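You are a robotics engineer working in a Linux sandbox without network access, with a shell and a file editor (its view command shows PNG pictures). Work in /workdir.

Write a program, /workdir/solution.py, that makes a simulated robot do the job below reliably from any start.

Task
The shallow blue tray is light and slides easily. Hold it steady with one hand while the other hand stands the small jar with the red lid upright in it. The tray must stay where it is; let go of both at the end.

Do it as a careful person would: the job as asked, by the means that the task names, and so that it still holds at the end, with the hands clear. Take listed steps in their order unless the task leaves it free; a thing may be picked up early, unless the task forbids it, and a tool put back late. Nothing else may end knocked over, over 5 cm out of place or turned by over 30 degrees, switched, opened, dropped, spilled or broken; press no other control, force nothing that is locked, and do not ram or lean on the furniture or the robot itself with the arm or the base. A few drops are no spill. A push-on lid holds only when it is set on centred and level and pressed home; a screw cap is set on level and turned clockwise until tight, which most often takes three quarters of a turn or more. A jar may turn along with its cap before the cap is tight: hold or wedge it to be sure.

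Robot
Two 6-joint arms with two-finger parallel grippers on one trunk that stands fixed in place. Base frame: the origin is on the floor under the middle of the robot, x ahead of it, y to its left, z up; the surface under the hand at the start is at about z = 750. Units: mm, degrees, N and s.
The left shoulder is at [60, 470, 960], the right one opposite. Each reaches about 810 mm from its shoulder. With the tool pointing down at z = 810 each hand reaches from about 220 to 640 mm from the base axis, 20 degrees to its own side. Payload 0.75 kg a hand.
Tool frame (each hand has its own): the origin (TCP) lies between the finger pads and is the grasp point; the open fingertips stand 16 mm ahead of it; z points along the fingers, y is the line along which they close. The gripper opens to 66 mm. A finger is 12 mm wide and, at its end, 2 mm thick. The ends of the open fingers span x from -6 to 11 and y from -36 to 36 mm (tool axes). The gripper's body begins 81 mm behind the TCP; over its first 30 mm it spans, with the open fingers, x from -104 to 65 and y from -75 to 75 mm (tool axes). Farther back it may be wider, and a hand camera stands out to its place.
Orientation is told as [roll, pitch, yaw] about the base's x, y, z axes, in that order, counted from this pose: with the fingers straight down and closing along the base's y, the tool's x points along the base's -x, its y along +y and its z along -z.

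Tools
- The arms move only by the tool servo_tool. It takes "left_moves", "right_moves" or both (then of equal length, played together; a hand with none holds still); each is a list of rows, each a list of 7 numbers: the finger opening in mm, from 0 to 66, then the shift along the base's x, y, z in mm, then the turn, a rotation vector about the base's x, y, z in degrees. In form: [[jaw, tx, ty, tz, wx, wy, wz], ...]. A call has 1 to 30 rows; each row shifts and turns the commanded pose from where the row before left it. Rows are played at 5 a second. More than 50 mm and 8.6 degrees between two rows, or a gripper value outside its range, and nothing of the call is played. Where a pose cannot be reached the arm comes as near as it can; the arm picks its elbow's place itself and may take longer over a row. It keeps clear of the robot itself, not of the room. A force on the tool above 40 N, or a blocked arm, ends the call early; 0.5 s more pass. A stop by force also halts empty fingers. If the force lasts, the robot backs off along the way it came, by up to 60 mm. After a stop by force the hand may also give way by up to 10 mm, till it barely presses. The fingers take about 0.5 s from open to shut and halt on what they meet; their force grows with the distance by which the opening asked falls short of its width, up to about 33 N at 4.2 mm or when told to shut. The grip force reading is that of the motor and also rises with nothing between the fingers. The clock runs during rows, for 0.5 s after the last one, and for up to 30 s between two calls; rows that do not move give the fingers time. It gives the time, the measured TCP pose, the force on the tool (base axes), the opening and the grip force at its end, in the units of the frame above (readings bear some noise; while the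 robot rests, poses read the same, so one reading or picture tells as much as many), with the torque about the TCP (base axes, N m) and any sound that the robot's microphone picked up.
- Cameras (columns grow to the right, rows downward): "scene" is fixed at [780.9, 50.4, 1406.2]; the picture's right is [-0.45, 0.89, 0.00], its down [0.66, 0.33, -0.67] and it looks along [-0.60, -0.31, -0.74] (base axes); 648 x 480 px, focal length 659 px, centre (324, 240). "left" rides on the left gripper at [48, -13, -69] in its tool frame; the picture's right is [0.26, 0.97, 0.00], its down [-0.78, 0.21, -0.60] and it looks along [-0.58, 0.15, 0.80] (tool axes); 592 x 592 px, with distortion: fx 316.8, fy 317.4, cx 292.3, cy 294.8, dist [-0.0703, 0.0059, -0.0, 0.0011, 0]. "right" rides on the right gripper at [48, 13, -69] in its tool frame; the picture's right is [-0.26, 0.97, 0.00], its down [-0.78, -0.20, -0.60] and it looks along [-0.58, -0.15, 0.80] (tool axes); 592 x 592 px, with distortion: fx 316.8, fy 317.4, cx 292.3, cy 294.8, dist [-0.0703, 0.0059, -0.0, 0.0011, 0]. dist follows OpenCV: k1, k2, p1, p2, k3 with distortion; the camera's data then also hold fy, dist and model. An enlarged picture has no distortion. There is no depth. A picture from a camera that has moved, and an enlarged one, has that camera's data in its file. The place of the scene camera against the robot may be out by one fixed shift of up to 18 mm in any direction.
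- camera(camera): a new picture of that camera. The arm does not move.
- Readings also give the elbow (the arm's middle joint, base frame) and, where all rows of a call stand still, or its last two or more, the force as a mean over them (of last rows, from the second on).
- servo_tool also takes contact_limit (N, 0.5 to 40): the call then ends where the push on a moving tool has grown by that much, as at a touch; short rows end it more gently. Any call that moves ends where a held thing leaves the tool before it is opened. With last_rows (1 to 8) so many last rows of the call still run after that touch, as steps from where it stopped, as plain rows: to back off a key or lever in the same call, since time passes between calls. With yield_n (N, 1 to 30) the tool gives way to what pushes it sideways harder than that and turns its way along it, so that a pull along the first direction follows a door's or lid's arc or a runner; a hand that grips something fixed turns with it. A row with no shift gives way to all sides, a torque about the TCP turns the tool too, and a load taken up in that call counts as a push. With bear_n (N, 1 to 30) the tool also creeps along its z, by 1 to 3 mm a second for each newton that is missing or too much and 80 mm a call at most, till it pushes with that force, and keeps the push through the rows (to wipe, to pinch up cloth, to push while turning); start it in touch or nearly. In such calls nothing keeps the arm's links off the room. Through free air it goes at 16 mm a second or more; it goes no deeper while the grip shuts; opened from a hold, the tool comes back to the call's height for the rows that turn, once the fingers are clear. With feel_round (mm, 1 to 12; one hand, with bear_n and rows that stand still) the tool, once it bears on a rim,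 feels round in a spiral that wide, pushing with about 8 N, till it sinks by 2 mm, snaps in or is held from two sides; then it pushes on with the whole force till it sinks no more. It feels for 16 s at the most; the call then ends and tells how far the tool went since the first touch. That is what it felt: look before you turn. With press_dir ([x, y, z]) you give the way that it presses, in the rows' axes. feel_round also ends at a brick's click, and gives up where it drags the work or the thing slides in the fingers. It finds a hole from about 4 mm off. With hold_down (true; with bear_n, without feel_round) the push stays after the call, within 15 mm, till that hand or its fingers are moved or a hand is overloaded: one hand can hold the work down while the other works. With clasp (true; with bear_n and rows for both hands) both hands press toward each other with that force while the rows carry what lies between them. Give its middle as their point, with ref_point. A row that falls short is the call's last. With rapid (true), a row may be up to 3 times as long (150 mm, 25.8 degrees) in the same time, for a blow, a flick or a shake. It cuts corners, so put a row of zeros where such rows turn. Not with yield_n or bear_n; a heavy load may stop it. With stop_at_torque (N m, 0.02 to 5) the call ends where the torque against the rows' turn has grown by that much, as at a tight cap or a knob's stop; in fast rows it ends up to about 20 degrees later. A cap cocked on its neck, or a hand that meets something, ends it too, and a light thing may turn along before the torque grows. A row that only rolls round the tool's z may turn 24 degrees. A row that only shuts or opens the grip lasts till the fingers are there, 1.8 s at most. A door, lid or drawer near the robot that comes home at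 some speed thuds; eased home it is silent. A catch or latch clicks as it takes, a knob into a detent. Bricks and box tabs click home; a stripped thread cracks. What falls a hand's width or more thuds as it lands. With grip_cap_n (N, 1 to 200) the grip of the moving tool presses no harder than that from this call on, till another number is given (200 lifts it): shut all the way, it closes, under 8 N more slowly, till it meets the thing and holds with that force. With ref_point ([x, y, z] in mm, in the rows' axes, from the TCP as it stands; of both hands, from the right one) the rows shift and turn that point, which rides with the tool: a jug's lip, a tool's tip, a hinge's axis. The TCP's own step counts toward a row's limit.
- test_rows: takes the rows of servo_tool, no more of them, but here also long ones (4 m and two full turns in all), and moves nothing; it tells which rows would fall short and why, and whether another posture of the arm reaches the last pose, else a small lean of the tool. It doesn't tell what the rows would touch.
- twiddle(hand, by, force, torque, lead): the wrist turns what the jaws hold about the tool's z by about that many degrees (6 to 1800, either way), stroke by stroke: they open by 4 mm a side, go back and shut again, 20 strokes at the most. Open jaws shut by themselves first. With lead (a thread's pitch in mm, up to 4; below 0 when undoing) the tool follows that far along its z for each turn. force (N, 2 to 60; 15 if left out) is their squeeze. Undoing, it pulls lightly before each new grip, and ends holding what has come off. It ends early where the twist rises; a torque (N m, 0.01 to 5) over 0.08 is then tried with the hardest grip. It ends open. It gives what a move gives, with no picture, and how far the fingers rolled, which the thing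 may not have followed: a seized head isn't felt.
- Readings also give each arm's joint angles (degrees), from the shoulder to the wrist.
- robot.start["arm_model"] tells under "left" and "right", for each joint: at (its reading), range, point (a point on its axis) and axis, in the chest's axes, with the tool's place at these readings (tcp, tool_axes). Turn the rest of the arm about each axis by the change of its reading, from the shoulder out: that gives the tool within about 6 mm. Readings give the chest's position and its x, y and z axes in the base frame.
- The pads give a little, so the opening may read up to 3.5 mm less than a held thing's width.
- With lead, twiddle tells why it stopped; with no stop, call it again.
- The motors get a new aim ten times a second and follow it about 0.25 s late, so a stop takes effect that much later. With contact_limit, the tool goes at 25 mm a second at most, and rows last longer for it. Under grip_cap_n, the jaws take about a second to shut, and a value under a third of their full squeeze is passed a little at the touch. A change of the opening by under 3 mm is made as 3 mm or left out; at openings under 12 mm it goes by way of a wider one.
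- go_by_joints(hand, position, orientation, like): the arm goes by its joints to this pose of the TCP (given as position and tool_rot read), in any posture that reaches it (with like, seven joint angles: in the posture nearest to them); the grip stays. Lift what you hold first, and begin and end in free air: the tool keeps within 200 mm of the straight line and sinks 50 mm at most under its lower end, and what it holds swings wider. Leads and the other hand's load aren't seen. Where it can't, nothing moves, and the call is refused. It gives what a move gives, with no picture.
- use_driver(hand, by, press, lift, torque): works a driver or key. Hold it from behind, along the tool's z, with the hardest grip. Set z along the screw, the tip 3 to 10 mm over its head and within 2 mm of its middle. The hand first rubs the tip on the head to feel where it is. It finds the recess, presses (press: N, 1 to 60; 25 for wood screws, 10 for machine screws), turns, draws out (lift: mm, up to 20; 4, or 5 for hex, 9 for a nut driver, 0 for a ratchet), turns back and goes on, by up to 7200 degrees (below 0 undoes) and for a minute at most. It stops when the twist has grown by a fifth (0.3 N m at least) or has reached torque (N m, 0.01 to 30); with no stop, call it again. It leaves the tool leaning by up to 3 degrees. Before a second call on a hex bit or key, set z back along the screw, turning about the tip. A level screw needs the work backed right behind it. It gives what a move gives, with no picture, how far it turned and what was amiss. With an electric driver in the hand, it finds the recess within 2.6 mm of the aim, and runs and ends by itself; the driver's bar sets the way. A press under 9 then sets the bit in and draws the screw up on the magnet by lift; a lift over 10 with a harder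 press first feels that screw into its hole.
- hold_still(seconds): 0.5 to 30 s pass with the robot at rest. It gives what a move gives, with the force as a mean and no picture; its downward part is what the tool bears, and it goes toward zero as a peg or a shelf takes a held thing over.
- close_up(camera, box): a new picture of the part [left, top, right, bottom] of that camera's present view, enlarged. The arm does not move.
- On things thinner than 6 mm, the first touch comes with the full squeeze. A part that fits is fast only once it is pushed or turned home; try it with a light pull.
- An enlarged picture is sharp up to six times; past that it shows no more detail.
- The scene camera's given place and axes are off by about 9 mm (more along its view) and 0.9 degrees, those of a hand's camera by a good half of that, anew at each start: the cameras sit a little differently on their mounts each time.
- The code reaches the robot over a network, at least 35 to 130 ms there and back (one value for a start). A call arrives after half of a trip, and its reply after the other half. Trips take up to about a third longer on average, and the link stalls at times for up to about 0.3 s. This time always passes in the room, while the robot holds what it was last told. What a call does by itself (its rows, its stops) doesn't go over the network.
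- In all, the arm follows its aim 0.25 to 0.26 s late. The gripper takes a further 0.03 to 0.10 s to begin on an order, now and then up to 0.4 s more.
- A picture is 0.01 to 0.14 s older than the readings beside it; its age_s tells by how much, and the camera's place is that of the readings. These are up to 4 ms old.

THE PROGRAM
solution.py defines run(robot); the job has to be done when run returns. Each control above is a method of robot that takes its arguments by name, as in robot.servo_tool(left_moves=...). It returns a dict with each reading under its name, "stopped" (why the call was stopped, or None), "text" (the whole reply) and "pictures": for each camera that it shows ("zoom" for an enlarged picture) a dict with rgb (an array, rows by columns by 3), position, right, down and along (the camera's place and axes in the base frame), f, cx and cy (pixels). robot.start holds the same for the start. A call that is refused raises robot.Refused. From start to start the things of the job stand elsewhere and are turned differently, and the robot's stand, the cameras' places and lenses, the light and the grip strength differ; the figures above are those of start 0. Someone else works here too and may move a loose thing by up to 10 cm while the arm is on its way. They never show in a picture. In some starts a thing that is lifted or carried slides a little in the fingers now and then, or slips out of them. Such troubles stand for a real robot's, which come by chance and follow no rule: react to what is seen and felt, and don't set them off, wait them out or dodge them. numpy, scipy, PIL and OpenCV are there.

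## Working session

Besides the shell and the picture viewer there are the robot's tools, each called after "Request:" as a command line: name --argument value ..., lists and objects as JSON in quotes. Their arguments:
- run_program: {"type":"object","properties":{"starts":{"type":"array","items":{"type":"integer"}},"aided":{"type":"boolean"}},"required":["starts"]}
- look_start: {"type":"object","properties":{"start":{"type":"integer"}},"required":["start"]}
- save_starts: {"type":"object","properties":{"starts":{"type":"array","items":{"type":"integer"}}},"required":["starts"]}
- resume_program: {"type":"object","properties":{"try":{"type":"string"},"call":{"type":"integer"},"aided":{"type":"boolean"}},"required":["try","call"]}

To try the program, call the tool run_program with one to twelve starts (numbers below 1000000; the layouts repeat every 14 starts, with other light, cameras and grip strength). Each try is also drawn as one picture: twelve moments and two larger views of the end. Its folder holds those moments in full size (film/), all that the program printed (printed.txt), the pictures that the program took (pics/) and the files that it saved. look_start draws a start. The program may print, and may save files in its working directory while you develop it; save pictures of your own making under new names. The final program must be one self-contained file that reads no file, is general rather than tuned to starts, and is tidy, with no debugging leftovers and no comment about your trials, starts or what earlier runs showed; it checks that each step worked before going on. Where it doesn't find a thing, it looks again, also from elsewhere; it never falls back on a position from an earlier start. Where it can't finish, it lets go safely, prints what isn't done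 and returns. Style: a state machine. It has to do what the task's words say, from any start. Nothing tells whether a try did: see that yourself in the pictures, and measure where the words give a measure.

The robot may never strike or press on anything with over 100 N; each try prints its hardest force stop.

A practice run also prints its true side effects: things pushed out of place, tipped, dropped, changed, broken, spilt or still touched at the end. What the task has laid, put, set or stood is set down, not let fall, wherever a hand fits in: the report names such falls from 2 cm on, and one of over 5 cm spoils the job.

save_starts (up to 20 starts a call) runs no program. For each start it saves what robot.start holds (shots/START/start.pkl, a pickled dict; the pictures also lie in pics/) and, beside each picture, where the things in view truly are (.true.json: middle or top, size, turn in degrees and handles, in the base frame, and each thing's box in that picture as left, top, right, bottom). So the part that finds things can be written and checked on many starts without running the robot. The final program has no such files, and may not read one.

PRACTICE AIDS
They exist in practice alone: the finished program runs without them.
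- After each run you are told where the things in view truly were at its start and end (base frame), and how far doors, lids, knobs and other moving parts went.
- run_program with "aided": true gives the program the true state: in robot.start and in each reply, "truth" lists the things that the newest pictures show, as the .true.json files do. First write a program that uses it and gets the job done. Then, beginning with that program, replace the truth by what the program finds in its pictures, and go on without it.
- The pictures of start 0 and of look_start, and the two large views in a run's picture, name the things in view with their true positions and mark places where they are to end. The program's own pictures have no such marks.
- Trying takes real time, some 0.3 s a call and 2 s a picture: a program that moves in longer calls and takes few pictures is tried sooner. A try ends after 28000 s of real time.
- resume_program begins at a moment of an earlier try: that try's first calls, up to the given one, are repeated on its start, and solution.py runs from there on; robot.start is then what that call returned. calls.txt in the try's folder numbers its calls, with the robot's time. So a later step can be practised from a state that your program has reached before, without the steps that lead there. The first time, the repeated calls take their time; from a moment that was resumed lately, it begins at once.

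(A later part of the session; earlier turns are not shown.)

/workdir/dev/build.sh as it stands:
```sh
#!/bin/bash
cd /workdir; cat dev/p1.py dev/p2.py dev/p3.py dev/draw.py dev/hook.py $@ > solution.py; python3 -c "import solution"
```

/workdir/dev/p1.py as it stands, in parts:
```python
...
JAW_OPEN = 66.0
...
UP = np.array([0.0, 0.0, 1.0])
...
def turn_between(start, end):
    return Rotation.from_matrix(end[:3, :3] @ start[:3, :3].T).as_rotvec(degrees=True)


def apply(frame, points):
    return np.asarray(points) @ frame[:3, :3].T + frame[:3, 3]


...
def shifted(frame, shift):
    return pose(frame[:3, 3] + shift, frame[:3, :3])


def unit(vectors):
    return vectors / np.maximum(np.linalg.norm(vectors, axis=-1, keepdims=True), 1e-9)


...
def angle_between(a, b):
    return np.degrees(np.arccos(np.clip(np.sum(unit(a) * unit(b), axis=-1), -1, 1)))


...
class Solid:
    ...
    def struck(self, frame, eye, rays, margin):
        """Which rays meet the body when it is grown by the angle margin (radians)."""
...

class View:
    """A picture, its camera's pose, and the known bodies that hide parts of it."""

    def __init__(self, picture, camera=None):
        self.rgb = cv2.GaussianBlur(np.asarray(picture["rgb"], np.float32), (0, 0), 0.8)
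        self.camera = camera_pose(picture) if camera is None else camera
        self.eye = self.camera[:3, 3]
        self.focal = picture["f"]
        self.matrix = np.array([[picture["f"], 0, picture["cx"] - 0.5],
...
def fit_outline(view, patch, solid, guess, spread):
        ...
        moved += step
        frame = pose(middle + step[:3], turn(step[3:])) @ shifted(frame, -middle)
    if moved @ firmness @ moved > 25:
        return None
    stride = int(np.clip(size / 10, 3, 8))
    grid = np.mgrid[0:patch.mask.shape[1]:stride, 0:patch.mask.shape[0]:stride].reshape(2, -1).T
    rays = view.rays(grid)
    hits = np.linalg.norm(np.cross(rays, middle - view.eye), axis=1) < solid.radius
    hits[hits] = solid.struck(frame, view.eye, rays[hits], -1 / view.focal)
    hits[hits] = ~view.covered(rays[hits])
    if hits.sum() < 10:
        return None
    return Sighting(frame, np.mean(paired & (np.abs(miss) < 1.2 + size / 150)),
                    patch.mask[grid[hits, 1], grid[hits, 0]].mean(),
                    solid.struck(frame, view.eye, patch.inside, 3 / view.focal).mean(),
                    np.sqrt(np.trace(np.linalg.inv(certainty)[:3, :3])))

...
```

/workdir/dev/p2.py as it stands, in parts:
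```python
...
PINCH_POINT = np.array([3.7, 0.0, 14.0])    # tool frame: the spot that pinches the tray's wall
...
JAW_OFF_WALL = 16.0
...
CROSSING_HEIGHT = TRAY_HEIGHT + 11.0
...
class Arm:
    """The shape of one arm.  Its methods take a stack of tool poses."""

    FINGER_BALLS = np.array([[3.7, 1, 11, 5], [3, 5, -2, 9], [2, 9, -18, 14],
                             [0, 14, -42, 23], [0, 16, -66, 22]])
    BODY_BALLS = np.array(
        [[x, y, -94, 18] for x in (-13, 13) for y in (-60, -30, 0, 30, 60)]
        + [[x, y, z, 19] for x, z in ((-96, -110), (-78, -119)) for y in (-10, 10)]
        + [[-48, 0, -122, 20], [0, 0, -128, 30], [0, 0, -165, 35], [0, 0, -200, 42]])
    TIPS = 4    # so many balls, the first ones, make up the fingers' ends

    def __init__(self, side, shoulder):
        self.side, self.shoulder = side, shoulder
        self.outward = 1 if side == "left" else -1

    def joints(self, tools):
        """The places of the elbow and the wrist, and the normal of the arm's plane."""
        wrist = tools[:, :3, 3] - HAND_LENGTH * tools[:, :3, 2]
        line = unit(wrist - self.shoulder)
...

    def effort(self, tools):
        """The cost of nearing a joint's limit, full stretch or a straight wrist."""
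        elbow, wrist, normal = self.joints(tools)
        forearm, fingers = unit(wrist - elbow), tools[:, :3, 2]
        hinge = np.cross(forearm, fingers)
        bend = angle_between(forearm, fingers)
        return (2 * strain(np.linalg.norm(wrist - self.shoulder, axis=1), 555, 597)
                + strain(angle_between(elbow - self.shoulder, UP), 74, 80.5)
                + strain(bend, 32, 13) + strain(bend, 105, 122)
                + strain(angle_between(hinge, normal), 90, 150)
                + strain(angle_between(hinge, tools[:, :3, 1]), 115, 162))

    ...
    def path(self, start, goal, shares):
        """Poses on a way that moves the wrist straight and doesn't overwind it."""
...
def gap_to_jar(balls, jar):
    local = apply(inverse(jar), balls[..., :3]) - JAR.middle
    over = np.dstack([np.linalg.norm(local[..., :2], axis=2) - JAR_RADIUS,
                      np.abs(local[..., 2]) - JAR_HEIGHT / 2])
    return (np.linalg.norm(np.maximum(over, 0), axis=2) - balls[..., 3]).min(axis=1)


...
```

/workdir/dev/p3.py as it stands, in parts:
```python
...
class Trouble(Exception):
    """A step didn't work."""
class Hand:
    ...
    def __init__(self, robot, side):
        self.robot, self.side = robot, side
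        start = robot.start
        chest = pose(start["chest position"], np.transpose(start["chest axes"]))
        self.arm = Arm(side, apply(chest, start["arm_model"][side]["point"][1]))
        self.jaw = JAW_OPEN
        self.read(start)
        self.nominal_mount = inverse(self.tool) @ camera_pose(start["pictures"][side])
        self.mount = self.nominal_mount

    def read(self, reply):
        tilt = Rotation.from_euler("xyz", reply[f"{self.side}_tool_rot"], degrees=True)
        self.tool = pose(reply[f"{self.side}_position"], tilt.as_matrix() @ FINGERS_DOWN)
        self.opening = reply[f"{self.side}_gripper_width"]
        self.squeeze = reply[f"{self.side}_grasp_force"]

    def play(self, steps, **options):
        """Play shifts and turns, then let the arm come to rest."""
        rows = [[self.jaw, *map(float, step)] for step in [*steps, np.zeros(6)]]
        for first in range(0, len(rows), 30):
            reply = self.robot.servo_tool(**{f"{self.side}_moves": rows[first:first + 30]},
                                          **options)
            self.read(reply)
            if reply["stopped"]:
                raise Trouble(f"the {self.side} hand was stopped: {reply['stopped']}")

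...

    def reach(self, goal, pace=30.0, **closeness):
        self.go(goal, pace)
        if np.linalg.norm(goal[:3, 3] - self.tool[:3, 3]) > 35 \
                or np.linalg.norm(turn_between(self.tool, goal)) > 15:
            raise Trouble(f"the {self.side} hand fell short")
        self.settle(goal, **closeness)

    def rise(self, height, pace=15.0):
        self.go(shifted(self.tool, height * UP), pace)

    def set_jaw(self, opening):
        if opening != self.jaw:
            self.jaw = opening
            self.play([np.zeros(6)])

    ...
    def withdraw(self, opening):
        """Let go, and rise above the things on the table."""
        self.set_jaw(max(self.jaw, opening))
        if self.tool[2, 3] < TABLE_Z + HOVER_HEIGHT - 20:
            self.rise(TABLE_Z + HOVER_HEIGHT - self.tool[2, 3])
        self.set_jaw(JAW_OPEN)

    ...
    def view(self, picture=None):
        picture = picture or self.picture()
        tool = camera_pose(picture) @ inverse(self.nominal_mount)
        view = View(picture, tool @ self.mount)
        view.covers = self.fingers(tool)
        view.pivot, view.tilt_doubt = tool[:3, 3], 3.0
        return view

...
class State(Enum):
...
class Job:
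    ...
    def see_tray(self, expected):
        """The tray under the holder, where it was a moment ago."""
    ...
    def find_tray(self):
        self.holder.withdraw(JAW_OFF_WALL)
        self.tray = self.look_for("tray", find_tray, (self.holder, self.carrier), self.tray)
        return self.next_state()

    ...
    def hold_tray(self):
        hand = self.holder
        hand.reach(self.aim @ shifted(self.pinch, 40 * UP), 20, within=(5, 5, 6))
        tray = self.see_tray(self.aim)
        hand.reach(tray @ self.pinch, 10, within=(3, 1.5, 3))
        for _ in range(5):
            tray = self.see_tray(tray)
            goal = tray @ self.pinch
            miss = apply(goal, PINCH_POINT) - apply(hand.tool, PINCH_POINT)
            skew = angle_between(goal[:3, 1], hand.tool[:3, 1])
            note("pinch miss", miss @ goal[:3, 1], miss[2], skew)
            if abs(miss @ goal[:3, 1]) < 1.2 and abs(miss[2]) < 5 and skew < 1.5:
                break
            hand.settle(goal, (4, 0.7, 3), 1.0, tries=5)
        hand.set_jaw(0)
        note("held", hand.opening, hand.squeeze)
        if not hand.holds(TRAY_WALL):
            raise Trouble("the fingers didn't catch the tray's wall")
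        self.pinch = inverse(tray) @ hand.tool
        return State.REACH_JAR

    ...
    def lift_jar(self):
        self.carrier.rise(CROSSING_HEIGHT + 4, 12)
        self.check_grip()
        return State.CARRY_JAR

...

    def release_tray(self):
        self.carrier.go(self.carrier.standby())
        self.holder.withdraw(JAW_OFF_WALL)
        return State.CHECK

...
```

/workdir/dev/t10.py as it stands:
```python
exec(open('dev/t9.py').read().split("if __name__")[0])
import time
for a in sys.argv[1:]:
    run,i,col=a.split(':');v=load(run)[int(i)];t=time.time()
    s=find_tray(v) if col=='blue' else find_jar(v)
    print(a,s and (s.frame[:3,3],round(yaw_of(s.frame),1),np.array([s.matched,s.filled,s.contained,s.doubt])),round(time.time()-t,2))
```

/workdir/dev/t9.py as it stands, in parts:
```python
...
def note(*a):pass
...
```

```bash
cd /workdir; python3 - <<'EOF'
s=open('dev/p1.py').read()
s=s.replace('''    hits[hits] = solid.struck(frame''','''    hits &= view.rgb[grid[:, 1], grid[:, 0]].min(axis=1) < BLEACHED
    hits[hits] = solid.struck(frame''')
s=s.replace('''class View:''','''BLEACHED = 225      # a pixel this bright in all channels has no colour to tell


class View:''')
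s=s.replace('''def apply(frame, points):''','''def step_between(start, end):
    return np.r_[end[:3, 3] - start[:3, 3], turn_between(start, end)]


def apply(frame, points):''')
open('dev/p1.py','w').write(s)

s=open('dev/p2.py').read()
s=s.replace('''    """The shape of one arm.  Its methods take a stack of tool poses."""''','''    """The shape of one arm.  An argument named tools is a stack of tool poses."""''')
s=s.replace('''    TIPS = 4    # so many balls, the first ones, make up the fingers' ends
''','')
s=s.replace('''    def effort(self, tools):''','''    def drive(self, tool):
        """The tool's step per degree of each joint, and the degrees by which each one trails."""
        elbow, wrist, normal = (part[0] for part in self.joints(tool[None]))
        forearm, fingers = unit(wrist - elbow), tool[:3, 2]
        axes = np.array([UP, normal, normal, forearm, unit(np.cross(forearm, fingers)), fingers])
        levers = tool[:3, 3] - [self.shoulder, self.shoulder, elbow, wrist, wrist, wrist]
        stretch = np.linalg.norm((wrist - self.shoulder)[:2])
        return (np.c_[np.radians(np.cross(axes, levers)), axes].T,
                np.array([0.1, 0.0023 * stretch, 0.3, 0.12, 0.15, 0.15]))

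    def effort(self, tools):''')
open('dev/p2.py','w').write(s)

s=open('dev/p3.py').read()
a=s.index('    def play(self'); b=s.index('    def reach(self')
s=s[:a]+'''    def play(self, steps):
        """Play shifts and turns, then let the arm come to rest."""
        rows = []
        for step in [*steps, np.zeros(6), np.zeros(6)]:
            parts = int(max(np.linalg.norm(step[:3]) / 45, np.linalg.norm(step[3:]) / 8.4)) + 1
            rows += [[self.jaw, *map(float, step / parts)]] * parts
        for first in range(0, len(rows), 30):
            reply = self.robot.servo_tool(**{f"{self.side}_moves": rows[first:first + 30]})
            self.read(reply)
            if reply["stopped"]:
                self.senses = np.zeros(6)
                raise Trouble(reply["stopped"])

    def follow(self, way):
        """Move along poses, taking up the lag of each joint before it changes direction."""
        steps = [np.zeros(6)]
        for here, there in zip(way, way[1:]):
            step = step_between(here, there)
            jacobian, lags = self.arm.drive(here)
            turns = np.linalg.lstsq(jacobian, step, rcond=None)[0]
            senses = np.where(np.abs(turns) > 0.03, np.sign(turns), self.senses)
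            steps[-1] += jacobian @ (lags * (senses - self.senses))
            steps.append(step)
            self.senses = senses
        self.play(steps)

    def go(self, goal, pace=30.0):
        """Move by what the readings lack of the goal, at pace mm a row."""
        distance = np.linalg.norm(goal[:3, 3] - self.tool[:3, 3])
        rough = self.arm.path(self.tool, goal, np.linspace(0, 1, 9))
        swing = sum(np.linalg.norm(turn_between(a, b)) for a, b in zip(rough, rough[1:]))
        count = int(np.ceil(max(distance / pace, swing / min(6.0, pace / 3), 1)))
        shares = np.linspace(0, 1, count + 1)
        self.follow(self.arm.path(self.tool, goal, shares - np.sin(2 * np.pi * shares) / 20))

    def settle(self, goal, within=(3, 3, 3), degrees=1.5):
        """Nudge until the readings lie so near the goal: along the heading, across it and up."""
        across = unit(goal[:3, 1] * [1, 1, 0])
        axes = np.array([np.cross(across, UP), across, UP])
        for _ in range(4):
            miss = step_between(self.tool, goal)
            if np.all(np.abs(axes @ miss[:3]) < within) and np.linalg.norm(miss[3:]) < degrees:
                break
            self.follow(self.arm.path(self.tool, goal, np.array([0, 0.4, 0.8])))

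'''+s[b:]
s=s.replace('''        self.jaw = JAW_OPEN
        self.read(start)''','''        self.jaw = JAW_OPEN             # the opening asked for
        self.senses = np.zeros(6)       # the way that each joint last turned
        self.read(start)''')
s=s.replace('''        self.holder.withdraw(JAW_OFF_WALL)
        return State.CHECK''','''        self.holder.withdraw(self.free_opening())
        return State.CHECK''')
s=s.replace('''    def release_tray(self):''','''    def free_opening(self):
        """The holder's opening that keeps its fingers farthest from both the wall and the jar."""
        def room(opening):
            balls = self.holder.arm.balls((self.tray @ self.pinch)[None], opening)
            return min(opening / 2, gap_to_jar(balls, self.jar)[0])

        return max(np.linspace(JAW_OFF_WALL, JAW_OPEN, 11), key=room)

    def release_tray(self):''')
s=s.replace("self.carrier.rise(CROSSING_HEIGHT + 4, 12)","self.carrier.rise(CROSSING_HEIGHT, 12)")
a=s.index('        hand.reach(tray @ self.pinch, 10'); b=s.index('        hand.set_jaw(0)\n        note("held"')
s=s[:a]+'''        for height in (12, 6, 1, 0, -1, -2):
            hand.reach(tray @ shifted(self.pinch, height * UP), 10, within=(6, 3, 4), degrees=2)
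            tray = self.see_tray(tray)
            goal = tray @ self.pinch
            miss = apply(goal, PINCH_POINT) - apply(hand.tool, PINCH_POINT)
            skew = angle_between(goal[:3, 1], hand.tool[:3, 1])
            note("pinch miss", miss @ goal[:3, 1], miss[2], skew)
            if abs(miss @ goal[:3, 1]) < 1.0 and miss[2] > -3 and skew < 1.2:
                break
'''+s[b:]
open('dev/p3.py','w').write(s)
EOF
dev/build.sh; python3 dev/t10.py 006_start1:56:red
```

```text
006_start1:56:red (array([300.99, 157.32, 753.67]), np.float64(1.4), array([0.67, 0.98, 1.  , 0.8 ])) 0.04
```

Request:
run_program --starts '[6,7,8,9,10,11,12,13]' --aided true

```text
start 6: the program ran to its end; ended at 83 s after 51 calls; force stops 0; side effects: none; picture: runs/007_start6/film.png
truly, at the start (base frame, mm): blue motor tray middle [365.0, -8.0, 767.0], turned -180.0 degrees; M3 parts jar middle [380.0, -142.0, 777.0], turned -90.0 degrees; blue motor tray top [365.0, -8.0, 752.0], turned -180.0 degrees; blue jar lid middle [380.0, -262.0, 802.0], turned -90.0 degrees; red jar lid middle [380.0, -142.0, 802.0], turned -90.0 degrees; M2 parts jar middle [380.0, -262.0, 777.0], turned -90.0 degrees; yellow battery middle [545.0, -300.0, 768.0], turned -90.0 degrees; radio throttle stick middle [614.0, 6.0, 811.0], turned to -25.0 degrees (shut -25.0, open 25.0); battery checker middle [565.0, -200.0, 766.0], turned 0.0 degrees; parts dish middle [585.0, 102.0, 762.0], turned -90.0 degrees; circuit board middle [575.0, 180.0, 756.0], turned -98.0 degrees; radio pitch stick middle [626.0, -86.0, 814.0], turned to -0.0 degrees (shut -25.0, open 25.0); radio yaw gimbal middle [626.0, 6.0, 788.0], turned to 0.0 degrees (shut -25.0, open 25.0); radio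 power button middle [622.0, -40.0, 792.0], slid to -0.0 (shut 0.0, open 2.0); charge lead plug middle [612.0, -236.0, 754.0], turned 180.0 degrees; radio arm switch middle [659.0, 18.0, 803.0], turned to -20.0 degrees (shut -20.0, open 20.0)
truly, at the end (base frame, mm): blue motor tray middle [365.0, -7.0, 767.0], turned -180.0 degrees; M3 parts jar middle [387.0, -6.0, 779.0], turned -94.0 degrees; blue motor tray top [365.0, -7.0, 752.0], turned -180.0 degrees; red jar lid middle [387.0, -6.0, 804.0], turned -94.0 degrees; parts dish middle [585.0, 102.0, 762.0], turned -90.0 degrees; radio throttle stick middle [614.0, 6.0, 811.0], turned to -25.0 degrees (shut -25.0, open 25.0); blue jar lid middle [380.0, -262.0, 802.0], turned -90.0 degrees; radio yaw gimbal middle [626.0, 6.0, 788.0], turned to 0.0 degrees (shut -25.0, open 25.0); circuit board middle [575.0, 180.0, 756.0], turned -98.0 degrees; radio power button middle [622.0, -40.0, 792.0], slid to -0.0 (shut 0.0, open 2.0); radio controller middle [628.0, -40.0, 774.0], turned -90.0 degrees; M2 parts jar middle [380.0, -262.0, 777.0], turned -90.0 degrees; radio roll gimbal middle [626.0, -86.0, 788.0], turned to 0.0 degrees (shut -25.0, open 25.0); battery checker middle [565.0, -200.0, 766.0], turned 0.0 degrees; circuit board middle [575.0, 255.0, 756.0], turned -84.0 degrees; yellow battery middle [545.0, -300.0, 768.0], turned -90.0 degrees
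truly, parts that move: radio throttle stick turns from -25 (shut) to 25 (open) degrees: -25 at the start, -25 to -25 on the way, -25 at the end; radio pitch stick turns from -25 (shut) to 25 (open) degrees: -0 at the start, -0 to -0 on the way, -0 at the end; radio yaw gimbal turns from -25 (shut) to 25 (open) degrees: 0 at the start, 0 to 0 on the way, 0 at the end; radio power button slides from 0 (shut) to 2 (open) mm: -0 at the start, -0 to -0 on the way, -0 at the end; radio arm switch turns from -20 (shut) to 20 (open) degrees: -20 at the start, -20 to -20 on the way, -20 at the end; radio roll gimbal turns from -25 (shut) to 25 (open) degrees: 0 at the start, 0 to 0 on the way, 0 at the end; radio beeper switch turns from -20 (shut) to 20 (open) degrees: -20 at the start, -20 to -20 on the way, -20 at the end
The jar stands in the tray.

start 7: the program ran to its end; ended at 74 s after 51 calls; force stops 0; side effects: none; picture: runs/007_start7/film.png
truly, at the start (base frame, mm): blue motor tray middle [448.0, 28.0, 767.0], turned -143.0 degrees; M3 parts jar middle [430.0, -150.0, 777.0], turned -90.0 degrees; blue motor tray top [448.0, 28.0, 752.0], turned -143.0 degrees; blue jar lid middle [430.0, -270.0, 802.0], turned -90.0 degrees; M2 parts jar middle [430.0, -270.0, 777.0], turned -90.0 degrees; red jar lid middle [430.0, -150.0, 802.0], turned -90.0 degrees; yellow battery middle [595.0, -300.0, 768.0], turned -90.0 degrees; yellow battery black lead middle [593.0, -401.0, 758.0]; yellow battery red lead middle [601.0, -401.0, 762.0]; battery checker middle [615.0, -200.0, 766.0], turned 0.0 degrees; charge lead plug middle [662.0, -236.0, 754.0], turned -180.0 degrees; blue battery middle [685.0, -300.0, 766.0], turned -90.0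 degrees; yellow battery plug middle [599.0, -476.0, 754.0], turned -180.0 degrees; radio pitch stick middle [676.0, -86.0, 814.0], turned to -0.0 degrees (shut -25.0, open 25.0); blue battery black lead middle [683.0, -401.0, 758.0]; blue battery red lead middle [691.0, -401.0, 761.0]
truly, at the end (base frame, mm): blue motor tray middle [448.0, 27.0, 767.0], turned -143.0 degrees; M3 parts jar middle [431.0, 16.0, 779.0], turned -121.0 degrees; blue motor tray top [448.0, 27.0, 752.0], turned -143.0 degrees; red jar lid middle [431.0, 16.0, 804.0], turned -121.0 degrees; parts dish middle [635.0, 102.0, 762.0], turned -90.0 degrees; radio throttle stick middle [664.0, 6.0, 811.0], turned to -25.0 degrees (shut -25.0, open 25.0); circuit board middle [625.0, 180.0, 756.0], turned -98.0 degrees; radio yaw gimbal middle [676.0, 6.0, 788.0], turned to 0.0 degrees (shut -25.0, open 25.0); radio power button middle [672.0, -40.0, 792.0], slid to -0.0 (shut 0.0, open 2.0); radio controller middle [678.0, -40.0, 774.0], turned -90.0 degrees; radio arm switch middle [709.0, 18.0, 803.0], turned to -20.0 degrees (shut -20.0, open 20.0); radio pitch stick middle [676.0, -86.0, 814.0], turned to -0.0 degrees (shut -25.0, open 25.0); radio roll gimbal middle [676.0, -86.0, 788.0], turned to 0.0 degrees (shut -25.0, open 25.0); radio beeper switch middle [709.0, -98.0, 803.0], turned to -20.0 degrees (shut -20.0, open 20.0); blue jar lid middle [430.0, -270.0, 802.0], turned -90.0 degrees; insulating tape middle [760.0, 100.0, 759.0], turned -90.0 degrees
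truly, parts that move: radio pitch stick turns from -25 (shut) to 25 (open) degrees: -0 at the start, -0 to -0 on the way, -0 at the end; spare 2306 motor bell turns from 0 (shut) to 360 (open) degrees: -0 at the start, -0 to -0 on the way, -0 at the end; radio throttle stick turns from -25 (shut) to 25 (open) degrees: -25 at the start, -25 to -25 on the way, -25 at the end; radio yaw gimbal turns from -25 (shut) to 25 (open) degrees: 0 at the start, 0 to 0 on the way, 0 at the end; radio power button slides from 0 (shut) to 2 (open) mm: -0 at the start, -0 to -0 on the way, -0 at the end; radio arm switch turns from -20 (shut) to 20 (open) degrees: -20 at the start, -20 to -20 on the way, -20 at the end; radio roll gimbal turns from -25 (shut) to 25 (open) degrees: 0 at the start, 0 to 0 on the way, 0 at the end; radio beeper switch turns from -20 (shut) to 20 (open) degrees: -20 at the start, -20 to -20 on the way, -20 at the end
The jar stands in the tray.

start 8: the program ran to its end; ended at 95 s after 69 calls; force stops 0; side effects: none; picture: runs/007_start8/film.png
truly, at the start (base frame, mm): blue motor tray middle [519.0, -53.0, 767.0], turned -126.0 degrees; M3 parts jar middle [480.0, -239.0, 777.0], turned -90.0 degrees; blue motor tray top [519.0, -53.0, 752.0], turned -126.0 degrees; red jar lid middle [480.0, -239.0, 802.0], turned -90.0 degrees; blue jar lid middle [480.0, -359.0, 802.0], turned -90.0 degrees; M2 parts jar middle [480.0, -359.0, 777.0], turned -90.0 degrees; yellow battery middle [645.0, -350.0, 768.0], turned -90.0 degrees; battery checker middle [665.0, -250.0, 766.0], turned 0.0 degrees; yellow battery black lead middle [643.0, -451.0, 758.0]; radio pitch stick middle [726.0, -136.0, 814.0], turned to -0.0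 degrees (shut -25.0, open 25.0); yellow battery red lead middle [650.0, -451.0, 762.0]; parts dish middle [685.0, 52.0, 762.0], turned -90.0 degrees; circuit board middle [675.0, 130.0, 756.0], turned -98.0 degrees; charge lead plug middle [712.0, -286.0, 754.0], turned 180.0 degrees; radio throttle stick middle [714.0, -44.0, 811.0], turned to -25.0 degrees (shut -25.0, open 25.0); radio roll gimbal middle [726.0, -136.0, 788.0], turned to 0.0 degrees (shut -25.0, open 25.0)
truly, at the end (base frame, mm): blue motor tray middle [521.0, -55.0, 767.0], turned -126.0 degrees; M3 parts jar middle [507.0, -71.0, 779.0], turned -64.0 degrees; blue motor tray top [521.0, -55.0, 752.0], turned -126.0 degrees; red jar lid middle [507.0, -71.0, 804.0], turned -64.0 degrees; radio throttle stick middle [714.0, -44.0, 811.0], turned to -25.0 degrees (shut -25.0, open 25.0); parts dish middle [685.0, 52.0, 762.0], turned -90.0 degrees; radio yaw gimbal middle [726.0, -44.0, 788.0], turned to 0.0 degrees (shut -25.0, open 25.0); radio power button middle [722.0, -90.0, 792.0], slid to -0.0 (shut 0.0, open 2.0); circuit board middle [675.0, 130.0, 756.0], turned -98.0 degrees; radio controller middle [728.0, -90.0, 774.0], turned -90.0 degrees; radio arm switch middle [759.0, -32.0, 803.0], turned to -20.0 degrees (shut -20.0, open 20.0); radio pitch stick middle [726.0, -136.0, 814.0], turned to -0.0 degrees (shut -25.0, open 25.0); radio roll gimbal middle [726.0, -136.0, 788.0], turned to 0.0 degrees (shut -25.0, open 25.0); radio beeper switch middle [758.0, -148.0, 803.0], turned to -20.0 degrees (shut -20.0, open 20.0); insulating tape middle [810.0, 50.0, 759.0], turned -90.0 degrees; battery checker middle [665.0, -250.0, 766.0], turned 0.0 degrees
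truly, parts that move: radio pitch stick turns from -25 (shut) to 25 (open) degrees: -0 at the start, -0 to -0 on the way, -0 at the end; radio throttle stick turns from -25 (shut) to 25 (open) degrees: -25 at the start, -25 to -25 on the way, -25 at the end; radio roll gimbal turns from -25 (shut) to 25 (open) degrees: 0 at the start, 0 to 0 on the way, 0 at the end; radio power button slides from 0 (shut) to 2 (open) mm: -0 at the start, -0 to -0 on the way, -0 at the end; radio beeper switch turns from -20 (shut) to 20 (open) degrees: -20 at the start, -20 to -20 on the way, -20 at the end; radio yaw gimbal turns from -25 (shut) to 25 (open) degrees: 0 at the start, 0 to 0 on the way, 0 at the end; radio arm switch turns from -20 (shut) to 20 (open) degrees: -20 at the start, -20 to -20 on the way, -20 at the end
LIFT_JAR: the jar has slid in the fingers
The jar stands in the tray.

start 9: the program ran to its end; ended at 66 s after 48 calls; force stops 0; side effects: none; picture: runs/007_start9/film.png
truly, at the start (base frame, mm): blue motor tray middle [454.0, 175.0, 767.0], turned -150.0 degrees; M3 parts jar middle [430.0, 8.0, 777.0], turned -90.0 degrees; blue motor tray top [454.0, 175.0, 752.0], turned -150.0 degrees; blue jar lid middle [430.0, -112.0, 802.0], turned -90.0 degrees; red jar lid middle [430.0, 8.0, 802.0], turned -90.0 degrees; M2 parts jar middle [430.0, -112.0, 777.0], turned -90.0 degrees; circuit board middle [625.0, 305.0, 756.0], turned -84.0 degrees; circuit board middle [625.0, 230.0, 756.0], turned -98.0 degrees; battery checker middle [615.0, -150.0, 766.0], turned 0.0 degrees; radio pitch stick middle [676.0, -36.0, 814.0], turned to -0.0 degrees (shut -25.0, open 25.0); soldering iron middle [763.0, 420.0, 790.0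], turned 0.0 degrees; radio throttle stick middle [664.0, 56.0, 811.0], turned to -25.0 degrees (shut -25.0, open 25.0); soldering iron cord middle [659.0, 556.0, 756.0]; radio power button middle [672.0, 10.0, 792.0], slid to -0.0 (shut 0.0, open 2.0); radio roll gimbal middle [676.0, -36.0, 788.0], turned to 0.0 degrees (shut -25.0, open 25.0); yellow battery middle [595.0, -250.0, 768.0], turned -90.0 degrees
truly, at the end (base frame, mm): blue motor tray middle [454.0, 175.0, 767.0], turned -150.0 degrees; M3 parts jar middle [436.0, 168.0, 779.0], turned -14.0 degrees; blue motor tray top [454.0, 175.0, 752.0], turned -150.0 degrees; red jar lid middle [436.0, 168.0, 804.0], turned -14.0 degrees; circuit board middle [625.0, 230.0, 756.0], turned -98.0 degrees; circuit board middle [625.0, 305.0, 756.0], turned -84.0 degrees; parts dish middle [635.0, 152.0, 762.0], turned -90.0 degrees; solder wire tube middle [751.0, 308.0, 757.0], turned -20.0 degrees; radio controller middle [678.0, 10.0, 774.0], turned -90.0 degrees; nail brush middle [770.0, 235.0, 767.0], turned -10.0 degrees; blue jar lid middle [430.0, -112.0, 802.0], turned -90.0 degrees; insulating tape middle [760.0, 150.0, 759.0], turned -90.0 degrees; soldering iron middle [763.0, 420.0, 790.0], turned 0.0 degrees; M2 parts jar middle [430.0, -112.0, 777.0], turned -90.0 degrees; iron stand middle [750.0, 420.0, 775.0], turned -90.0 degrees; soldering iron cord middle [659.0, 556.0, 756.0]
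truly, parts that move: radio pitch stick turns from -25 (shut) to 25 (open) degrees: -0 at the start, -0 to -0 on the way, -0 at the end; radio throttle stick turns from -25 (shut) to 25 (open) degrees: -25 at the start, -25 to -25 on the way, -25 at the end; radio power button slides from 0 (shut) to 2 (open) mm: -0 at the start, -0 to -0 on the way, -0 at the end; radio roll gimbal turns from -25 (shut) to 25 (open) degrees: 0 at the start, 0 to 0 on the way, 0 at the end; radio yaw gimbal turns from -25 (shut) to 25 (open) degrees: 0 at the start, 0 to 0 on the way, 0 at the end; charger mode dial turns from -30 (shut) to 30 (open) degrees: 30 at the start, 30 to 30 on the way, 30 at the end; charger start button slides from 0 (shut) to 2 (open) mm: -0 at the start, -0 to -0 on the way, -0 at the end; charger stop button slides from 0 (shut) to 2 (open) mm: -0 at the start, -0 to -0 on the way, -0 at the end
The jar stands in the tray.

start 10: the program ran to its end; ended at 70 s after 49 calls; force stops 0; side effects: none; picture: runs/007_start10/film.png
truly, at the start (base frame, mm): blue motor tray middle [433.0, 44.0, 767.0], turned -77.0 degrees; M3 parts jar middle [480.0, -200.0, 777.0], turned -90.0 degrees; blue motor tray top [433.0, 44.0, 752.0], turned -77.0 degrees; red jar lid middle [480.0, -200.0, 802.0], turned -90.0 degrees; blue jar lid middle [480.0, -320.0, 802.0], turned -90.0 degrees; M2 parts jar middle [480.0, -320.0, 777.0], turned -90.0 degrees
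truly, at the end (base frame, mm): blue motor tray middle [434.0, 42.0, 767.0], turned -77.0 degrees; M3 parts jar middle [436.0, 32.0, 779.0], turned -102.0 degrees; red jar lid middle [436.0, 32.0, 804.0], turned -102.0 degrees; circuit board middle [675.0, 130.0, 756.0], turned -98.0 degrees; parts dish middle [685.0, 52.0, 762.0], turned -90.0 degrees; radio throttle stick middle [714.0, -44.0, 811.0], turned to -25.0 degrees (shut -25.0, open 25.0); radio yaw gimbal middle [726.0, -44.0, 788.0], turned to 0.0 degrees (shut -25.0, open 25.0); blue jar lid middle [480.0, -320.0, 802.0], turned -90.0 degrees; radio power button middle [722.0, -90.0, 792.0], slid to -0.0 (shut 0.0, open 2.0); radio controller middle [728.0, -90.0, 774.0], turned -90.0 degrees; M2 parts jar middle [480.0, -320.0, 777.0], turned -90.0 degrees; radio pitch stick middle [726.0, -136.0, 814.0], turned to -0.0 degrees (shut -25.0, open 25.0); radio roll gimbal middle [726.0, -136.0, 788.0], turned to 0.0 degrees (shut -25.0, open 25.0); insulating tape middle [810.0, 50.0, 759.0], turned -90.0 degrees; nail brush middle [820.0, 135.0, 767.0], turned -10.0 degrees; radio beeper switch middle [758.0, -148.0, 803.0], turned to -20.0 degrees (shut -20.0, open 20.0)
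truly, parts that move: radio pitch stick turns from -25 (shut) to 25 (open) degrees: -0 at the start, -0 to -0 on the way, -0 at the end; radio roll gimbal turns from -25 (shut) to 25 (open) degrees: 0 at the start, 0 to 0 on the way, 0 at the end; radio power button slides from 0 (shut) to 2 (open) mm: -0 at the start, -0 to -0 on the way, -0 at the end; radio throttle stick turns from -25 (shut) to 25 (open) degrees: -25 at the start, -25 to -25 on the way, -25 at the end; radio beeper switch turns from -20 (shut) to 20 (open) degrees: -20 at the start, -20 to -20 on the way, -20 at the end; radio yaw gimbal turns from -25 (shut) to 25 (open) degrees: 0 at the start, 0 to 0 on the way, 0 at the end; radio arm switch turns from -20 (shut) to 20 (open) degrees: -20 at the start, -20 to -20 on the way, -20 at the end
The jar stands in the tray.

start 11: the program ran to its end; ended at 71 s after 49 calls; force stops 0; side effects: none; picture: runs/007_start11/film.png
truly, at the start (base frame, mm): blue motor tray middle [409.0, 192.0, 767.0], turned 136.0 degrees; M3 parts jar middle [430.0, -141.0, 777.0], turned -90.0 degrees; blue motor tray top [409.0, 192.0, 752.0], turned 136.0 degrees; red jar lid middle [430.0, -141.0, 802.0], turned -90.0 degrees; blue jar lid middle [430.0, -261.0, 802.0], turned -90.0 degrees; M2 parts jar middle [430.0, -261.0, 777.0], turned -90.0 degrees; battery checker middle [615.0, -200.0, 766.0], turned 0.0 degrees; yellow battery middle [595.0, -300.0, 768.0], turned -90.0 degrees; radio pitch stick middle [676.0, -86.0, 814.0], turned to -0.0 degrees (shut -25.0, open 25.0); radio roll gimbal middle [676.0, -86.0, 788.0], turned to 0.0 degrees (shut -25.0, open 25.0); radio throttle stick middle [664.0, 6.0, 811.0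], turned to -25.0 degrees (shut -25.0, open 25.0); radio power button middle [672.0, -40.0, 792.0], slid to -0.0 (shut 0.0, open 2.0); charge lead plug middle [662.0, -236.0, 754.0], turned 180.0 degrees; radio controller middle [678.0, -40.0, 774.0], turned -90.0 degrees
truly, at the end (base frame, mm): blue motor tray middle [409.0, 192.0, 767.0], turned 136.0 degrees; M3 parts jar middle [428.0, 178.0, 779.0], turned 16.0 degrees; blue motor tray top [409.0, 192.0, 752.0], turned 136.0 degrees; red jar lid middle [428.0, 178.0, 804.0], turned 16.0 degrees; circuit board middle [625.0, 255.0, 756.0], turned -84.0 degrees; circuit board middle [625.0, 180.0, 756.0], turned -98.0 degrees; parts dish middle [635.0, 102.0, 762.0], turned -90.0 degrees; soldering iron middle [763.0, 370.0, 790.0], turned 0.0 degrees; soldering iron cord middle [659.0, 506.0, 756.0]; iron stand middle [750.0, 370.0, 775.0], turned -90.0 degrees; radio controller middle [678.0, -40.0, 774.0], turned -90.0 degrees
truly, parts that move: radio pitch stick turns from -25 (shut) to 25 (open) degrees: -0 at the start, -0 to -0 on the way, -0 at the end; radio roll gimbal turns from -25 (shut) to 25 (open) degrees: 0 at the start, 0 to 0 on the way, 0 at the end; radio throttle stick turns from -25 (shut) to 25 (open) degrees: -25 at the start, -25 to -25 on the way, -25 at the end; radio power button slides from 0 (shut) to 2 (open) mm: -0 at the start, -0 to -0 on the way, -0 at the end; radio yaw gimbal turns from -25 (shut) to 25 (open) degrees: 0 at the start, 0 to 0 on the way, 0 at the end; radio arm switch turns from -20 (shut) to 20 (open) degrees: -20 at the start, -20 to -20 on the way, -20 at the end; charger mode dial turns from -30 (shut) to 30 (open) degrees: 30 at the start, 30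 to 30 on the way, 30 at the end; charger start button slides from 0 (shut) to 2 (open) mm: -0 at the start, -0 to -0 on the way, -0 at the end
The jar stands in the tray.

start 12: the program ran to its end; ended at 72 s after 53 calls; force stops 0; side effects: none; picture: runs/007_start12/film.png
truly, at the start (base frame, mm): blue motor tray middle [425.0, 181.0, 767.0], turned 116.0 degrees; M3 parts jar middle [480.0, 67.0, 777.0], turned -90.0 degrees; blue motor tray top [425.0, 181.0, 752.0], turned 116.0 degrees; blue jar lid middle [480.0, -53.0, 802.0], turned -90.0 degrees; M2 parts jar middle [480.0, -53.0, 777.0], turned -90.0 degrees; red jar lid middle [480.0, 67.0, 802.0], turned -90.0 degrees; circuit board middle [675.0, 255.0, 756.0], turned -84.0 degrees; radio throttle stick middle [714.0, 6.0, 811.0], turned to -25.0 degrees (shut -25.0, open 25.0); battery checker middle [665.0, -200.0, 766.0], turned 0.0 degrees; radio pitch stick middle [726.0, -86.0, 814.0], turned to -0.0 degrees (shut -25.0, open 25.0); circuit board middle [675.0, 180.0, 756.0], turned -98.0 degrees; radio power button middle [722.0, -40.0, 792.0], slid to -0.0 (shut 0.0, open 2.0); radio controller middle [728.0, -40.0, 774.0], turned -90.0 degrees; radio roll gimbal middle [726.0, -86.0, 788.0], turned to 0.0 degrees (shut -25.0, open 25.0); radio yaw gimbal middle [726.0, 6.0, 788.0], turned to 0.0 degrees (shut -25.0, open 25.0); parts dish middle [685.0, 102.0, 762.0], turned -90.0 degrees
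truly, at the end (base frame, mm): blue motor tray middle [426.0, 181.0, 767.0], turned 116.0 degrees; M3 parts jar middle [433.0, 163.0, 779.0], turned -107.0 degrees; blue motor tray top [426.0, 181.0, 752.0], turned 116.0 degrees; red jar lid middle [433.0, 163.0, 804.0], turned -107.0 degrees; circuit board middle [675.0, 255.0, 756.0], turned -84.0 degrees; circuit board middle [675.0, 180.0, 756.0], turned -98.0 degrees; blue jar lid middle [480.0, -53.0, 802.0], turned -90.0 degrees; M2 parts jar middle [480.0, -53.0, 777.0], turned -90.0 degrees; solder wire tube middle [801.0, 258.0, 757.0], turned -20.0 degrees; soldering iron middle [813.0, 370.0, 790.0], turned 0.0 degrees; soldering iron cord middle [709.0, 506.0, 756.0]; iron stand middle [800.0, 370.0, 775.0], turned -90.0 degrees
truly, parts that move: radio throttle stick turns from -25 (shut) to 25 (open) degrees: -25 at the start, -25 to -25 on the way, -25 at the end; radio pitch stick turns from -25 (shut) to 25 (open) degrees: -0 at the start, -0 to -0 on the way, -0 at the end; radio power button slides from 0 (shut) to 2 (open) mm: -0 at the start, -0 to -0 on the way, -0 at the end; radio roll gimbal turns from -25 (shut) to 25 (open) degrees: 0 at the start, 0 to 0 on the way, 0 at the end; radio yaw gimbal turns from -25 (shut) to 25 (open) degrees: 0 at the start, 0 to 0 on the way, 0 at the end; radio beeper switch turns from -20 (shut) to 20 (open) degrees: -20 at the start, -20 to -20 on the way, -20 at the end
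The jar stands in the tray.

start 13: the program ran to its end; ended at 75 s after 52 calls; force stops 0; side effects: none; picture: runs/007_start13/film.png
truly, at the start (base frame, mm): blue motor tray middle [437.0, 72.0, 767.0], turned -149.0 degrees; M3 parts jar middle [430.0, -94.0, 777.0], turned -90.0 degrees; blue motor tray top [437.0, 72.0, 752.0], turned -149.0 degrees; red jar lid middle [430.0, -94.0, 802.0], turned -90.0 degrees; blue jar lid middle [430.0, -214.0, 802.0], turned -90.0 degrees; M2 parts jar middle [430.0, -214.0, 777.0], turned -90.0 degrees; radio throttle stick middle [664.0, -44.0, 811.0], turned to -25.0 degrees (shut -25.0, open 25.0); circuit board middle [625.0, 130.0, 756.0], turned -98.0 degrees; radio pitch stick middle [676.0, -136.0, 814.0], turned to -0.0 degrees (shut -25.0, open 25.0); battery checker middle [615.0, -250.0, 766.0], turned 0.0 degrees; circuit board middle [625.0, 205.0, 756.0], turned -84.0 degrees; radio power button middle [672.0, -90.0, 792.0], slid to -0.0 (shut 0.0, open 2.0); radio roll gimbal middle [676.0, -136.0, 788.0], turned to 0.0 degrees (shut -25.0, open 25.0); parts dish middle [635.0, 52.0, 762.0], turned -90.0 degrees; radio controller middle [678.0, -90.0, 774.0], turned -90.0 degrees; radio yaw gimbal middle [676.0, -44.0, 788.0], turned to 0.0 degrees (shut -25.0, open 25.0)
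truly, at the end (base frame, mm): blue motor tray middle [438.0, 70.0, 767.0], turned -149.0 degrees; M3 parts jar middle [418.0, 59.0, 779.0], turned -141.0 degrees; blue motor tray top [438.0, 70.0, 752.0], turned -149.0 degrees; red jar lid middle [418.0, 59.0, 804.0], turned -141.0 degrees; circuit board middle [625.0, 130.0, 756.0], turned -98.0 degrees; parts dish middle [635.0, 52.0, 762.0], turned -90.0 degrees; circuit board middle [625.0, 205.0, 756.0], turned -84.0 degrees; radio throttle stick middle [664.0, -44.0, 811.0], turned to -25.0 degrees (shut -25.0, open 25.0); radio yaw gimbal middle [676.0, -44.0, 788.0], turned to 0.0 degrees (shut -25.0, open 25.0); radio arm switch middle [709.0, -32.0, 803.0], turned to -20.0 degrees (shut -20.0, open 20.0); radio power button middle [672.0, -90.0, 792.0], slid to -0.0 (shut 0.0, open 2.0); radio controller middle [678.0, -90.0, 774.0], turned -90.0 degrees; solder wire tube middle [751.0, 208.0, 757.0], turned -20.0 degrees; nail brush middle [770.0, 135.0, 767.0], turned -10.0 degrees; insulating tape middle [760.0, 50.0, 759.0], turned -90.0 degrees; blue jar lid middle [430.0, -214.0, 802.0], turned -90.0 degrees
truly, parts that move: radio throttle stick turns from -25 (shut) to 25 (open) degrees: -25 at the start, -25 to -25 on the way, -25 at the end; radio pitch stick turns from -25 (shut) to 25 (open) degrees: -0 at the start, -0 to -0 on the way, -0 at the end; radio power button slides from 0 (shut) to 2 (open) mm: -0 at the start, -0 to -0 on the way, -0 at the end; radio roll gimbal turns from -25 (shut) to 25 (open) degrees: 0 at the start, 0 to 0 on the way, 0 at the end; radio yaw gimbal turns from -25 (shut) to 25 (open) degrees: 0 at the start, 0 to 0 on the way, 0 at the end; radio beeper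 switch turns from -20 (shut) to 20 (open) degrees: -20 at the start, -20 to -20 on the way, -20 at the end; radio arm switch turns from -20 (shut) to 20 (open) degrees: -20 at the start, -20 to -20 on the way, -20 at the end
The jar stands in the tray.
```

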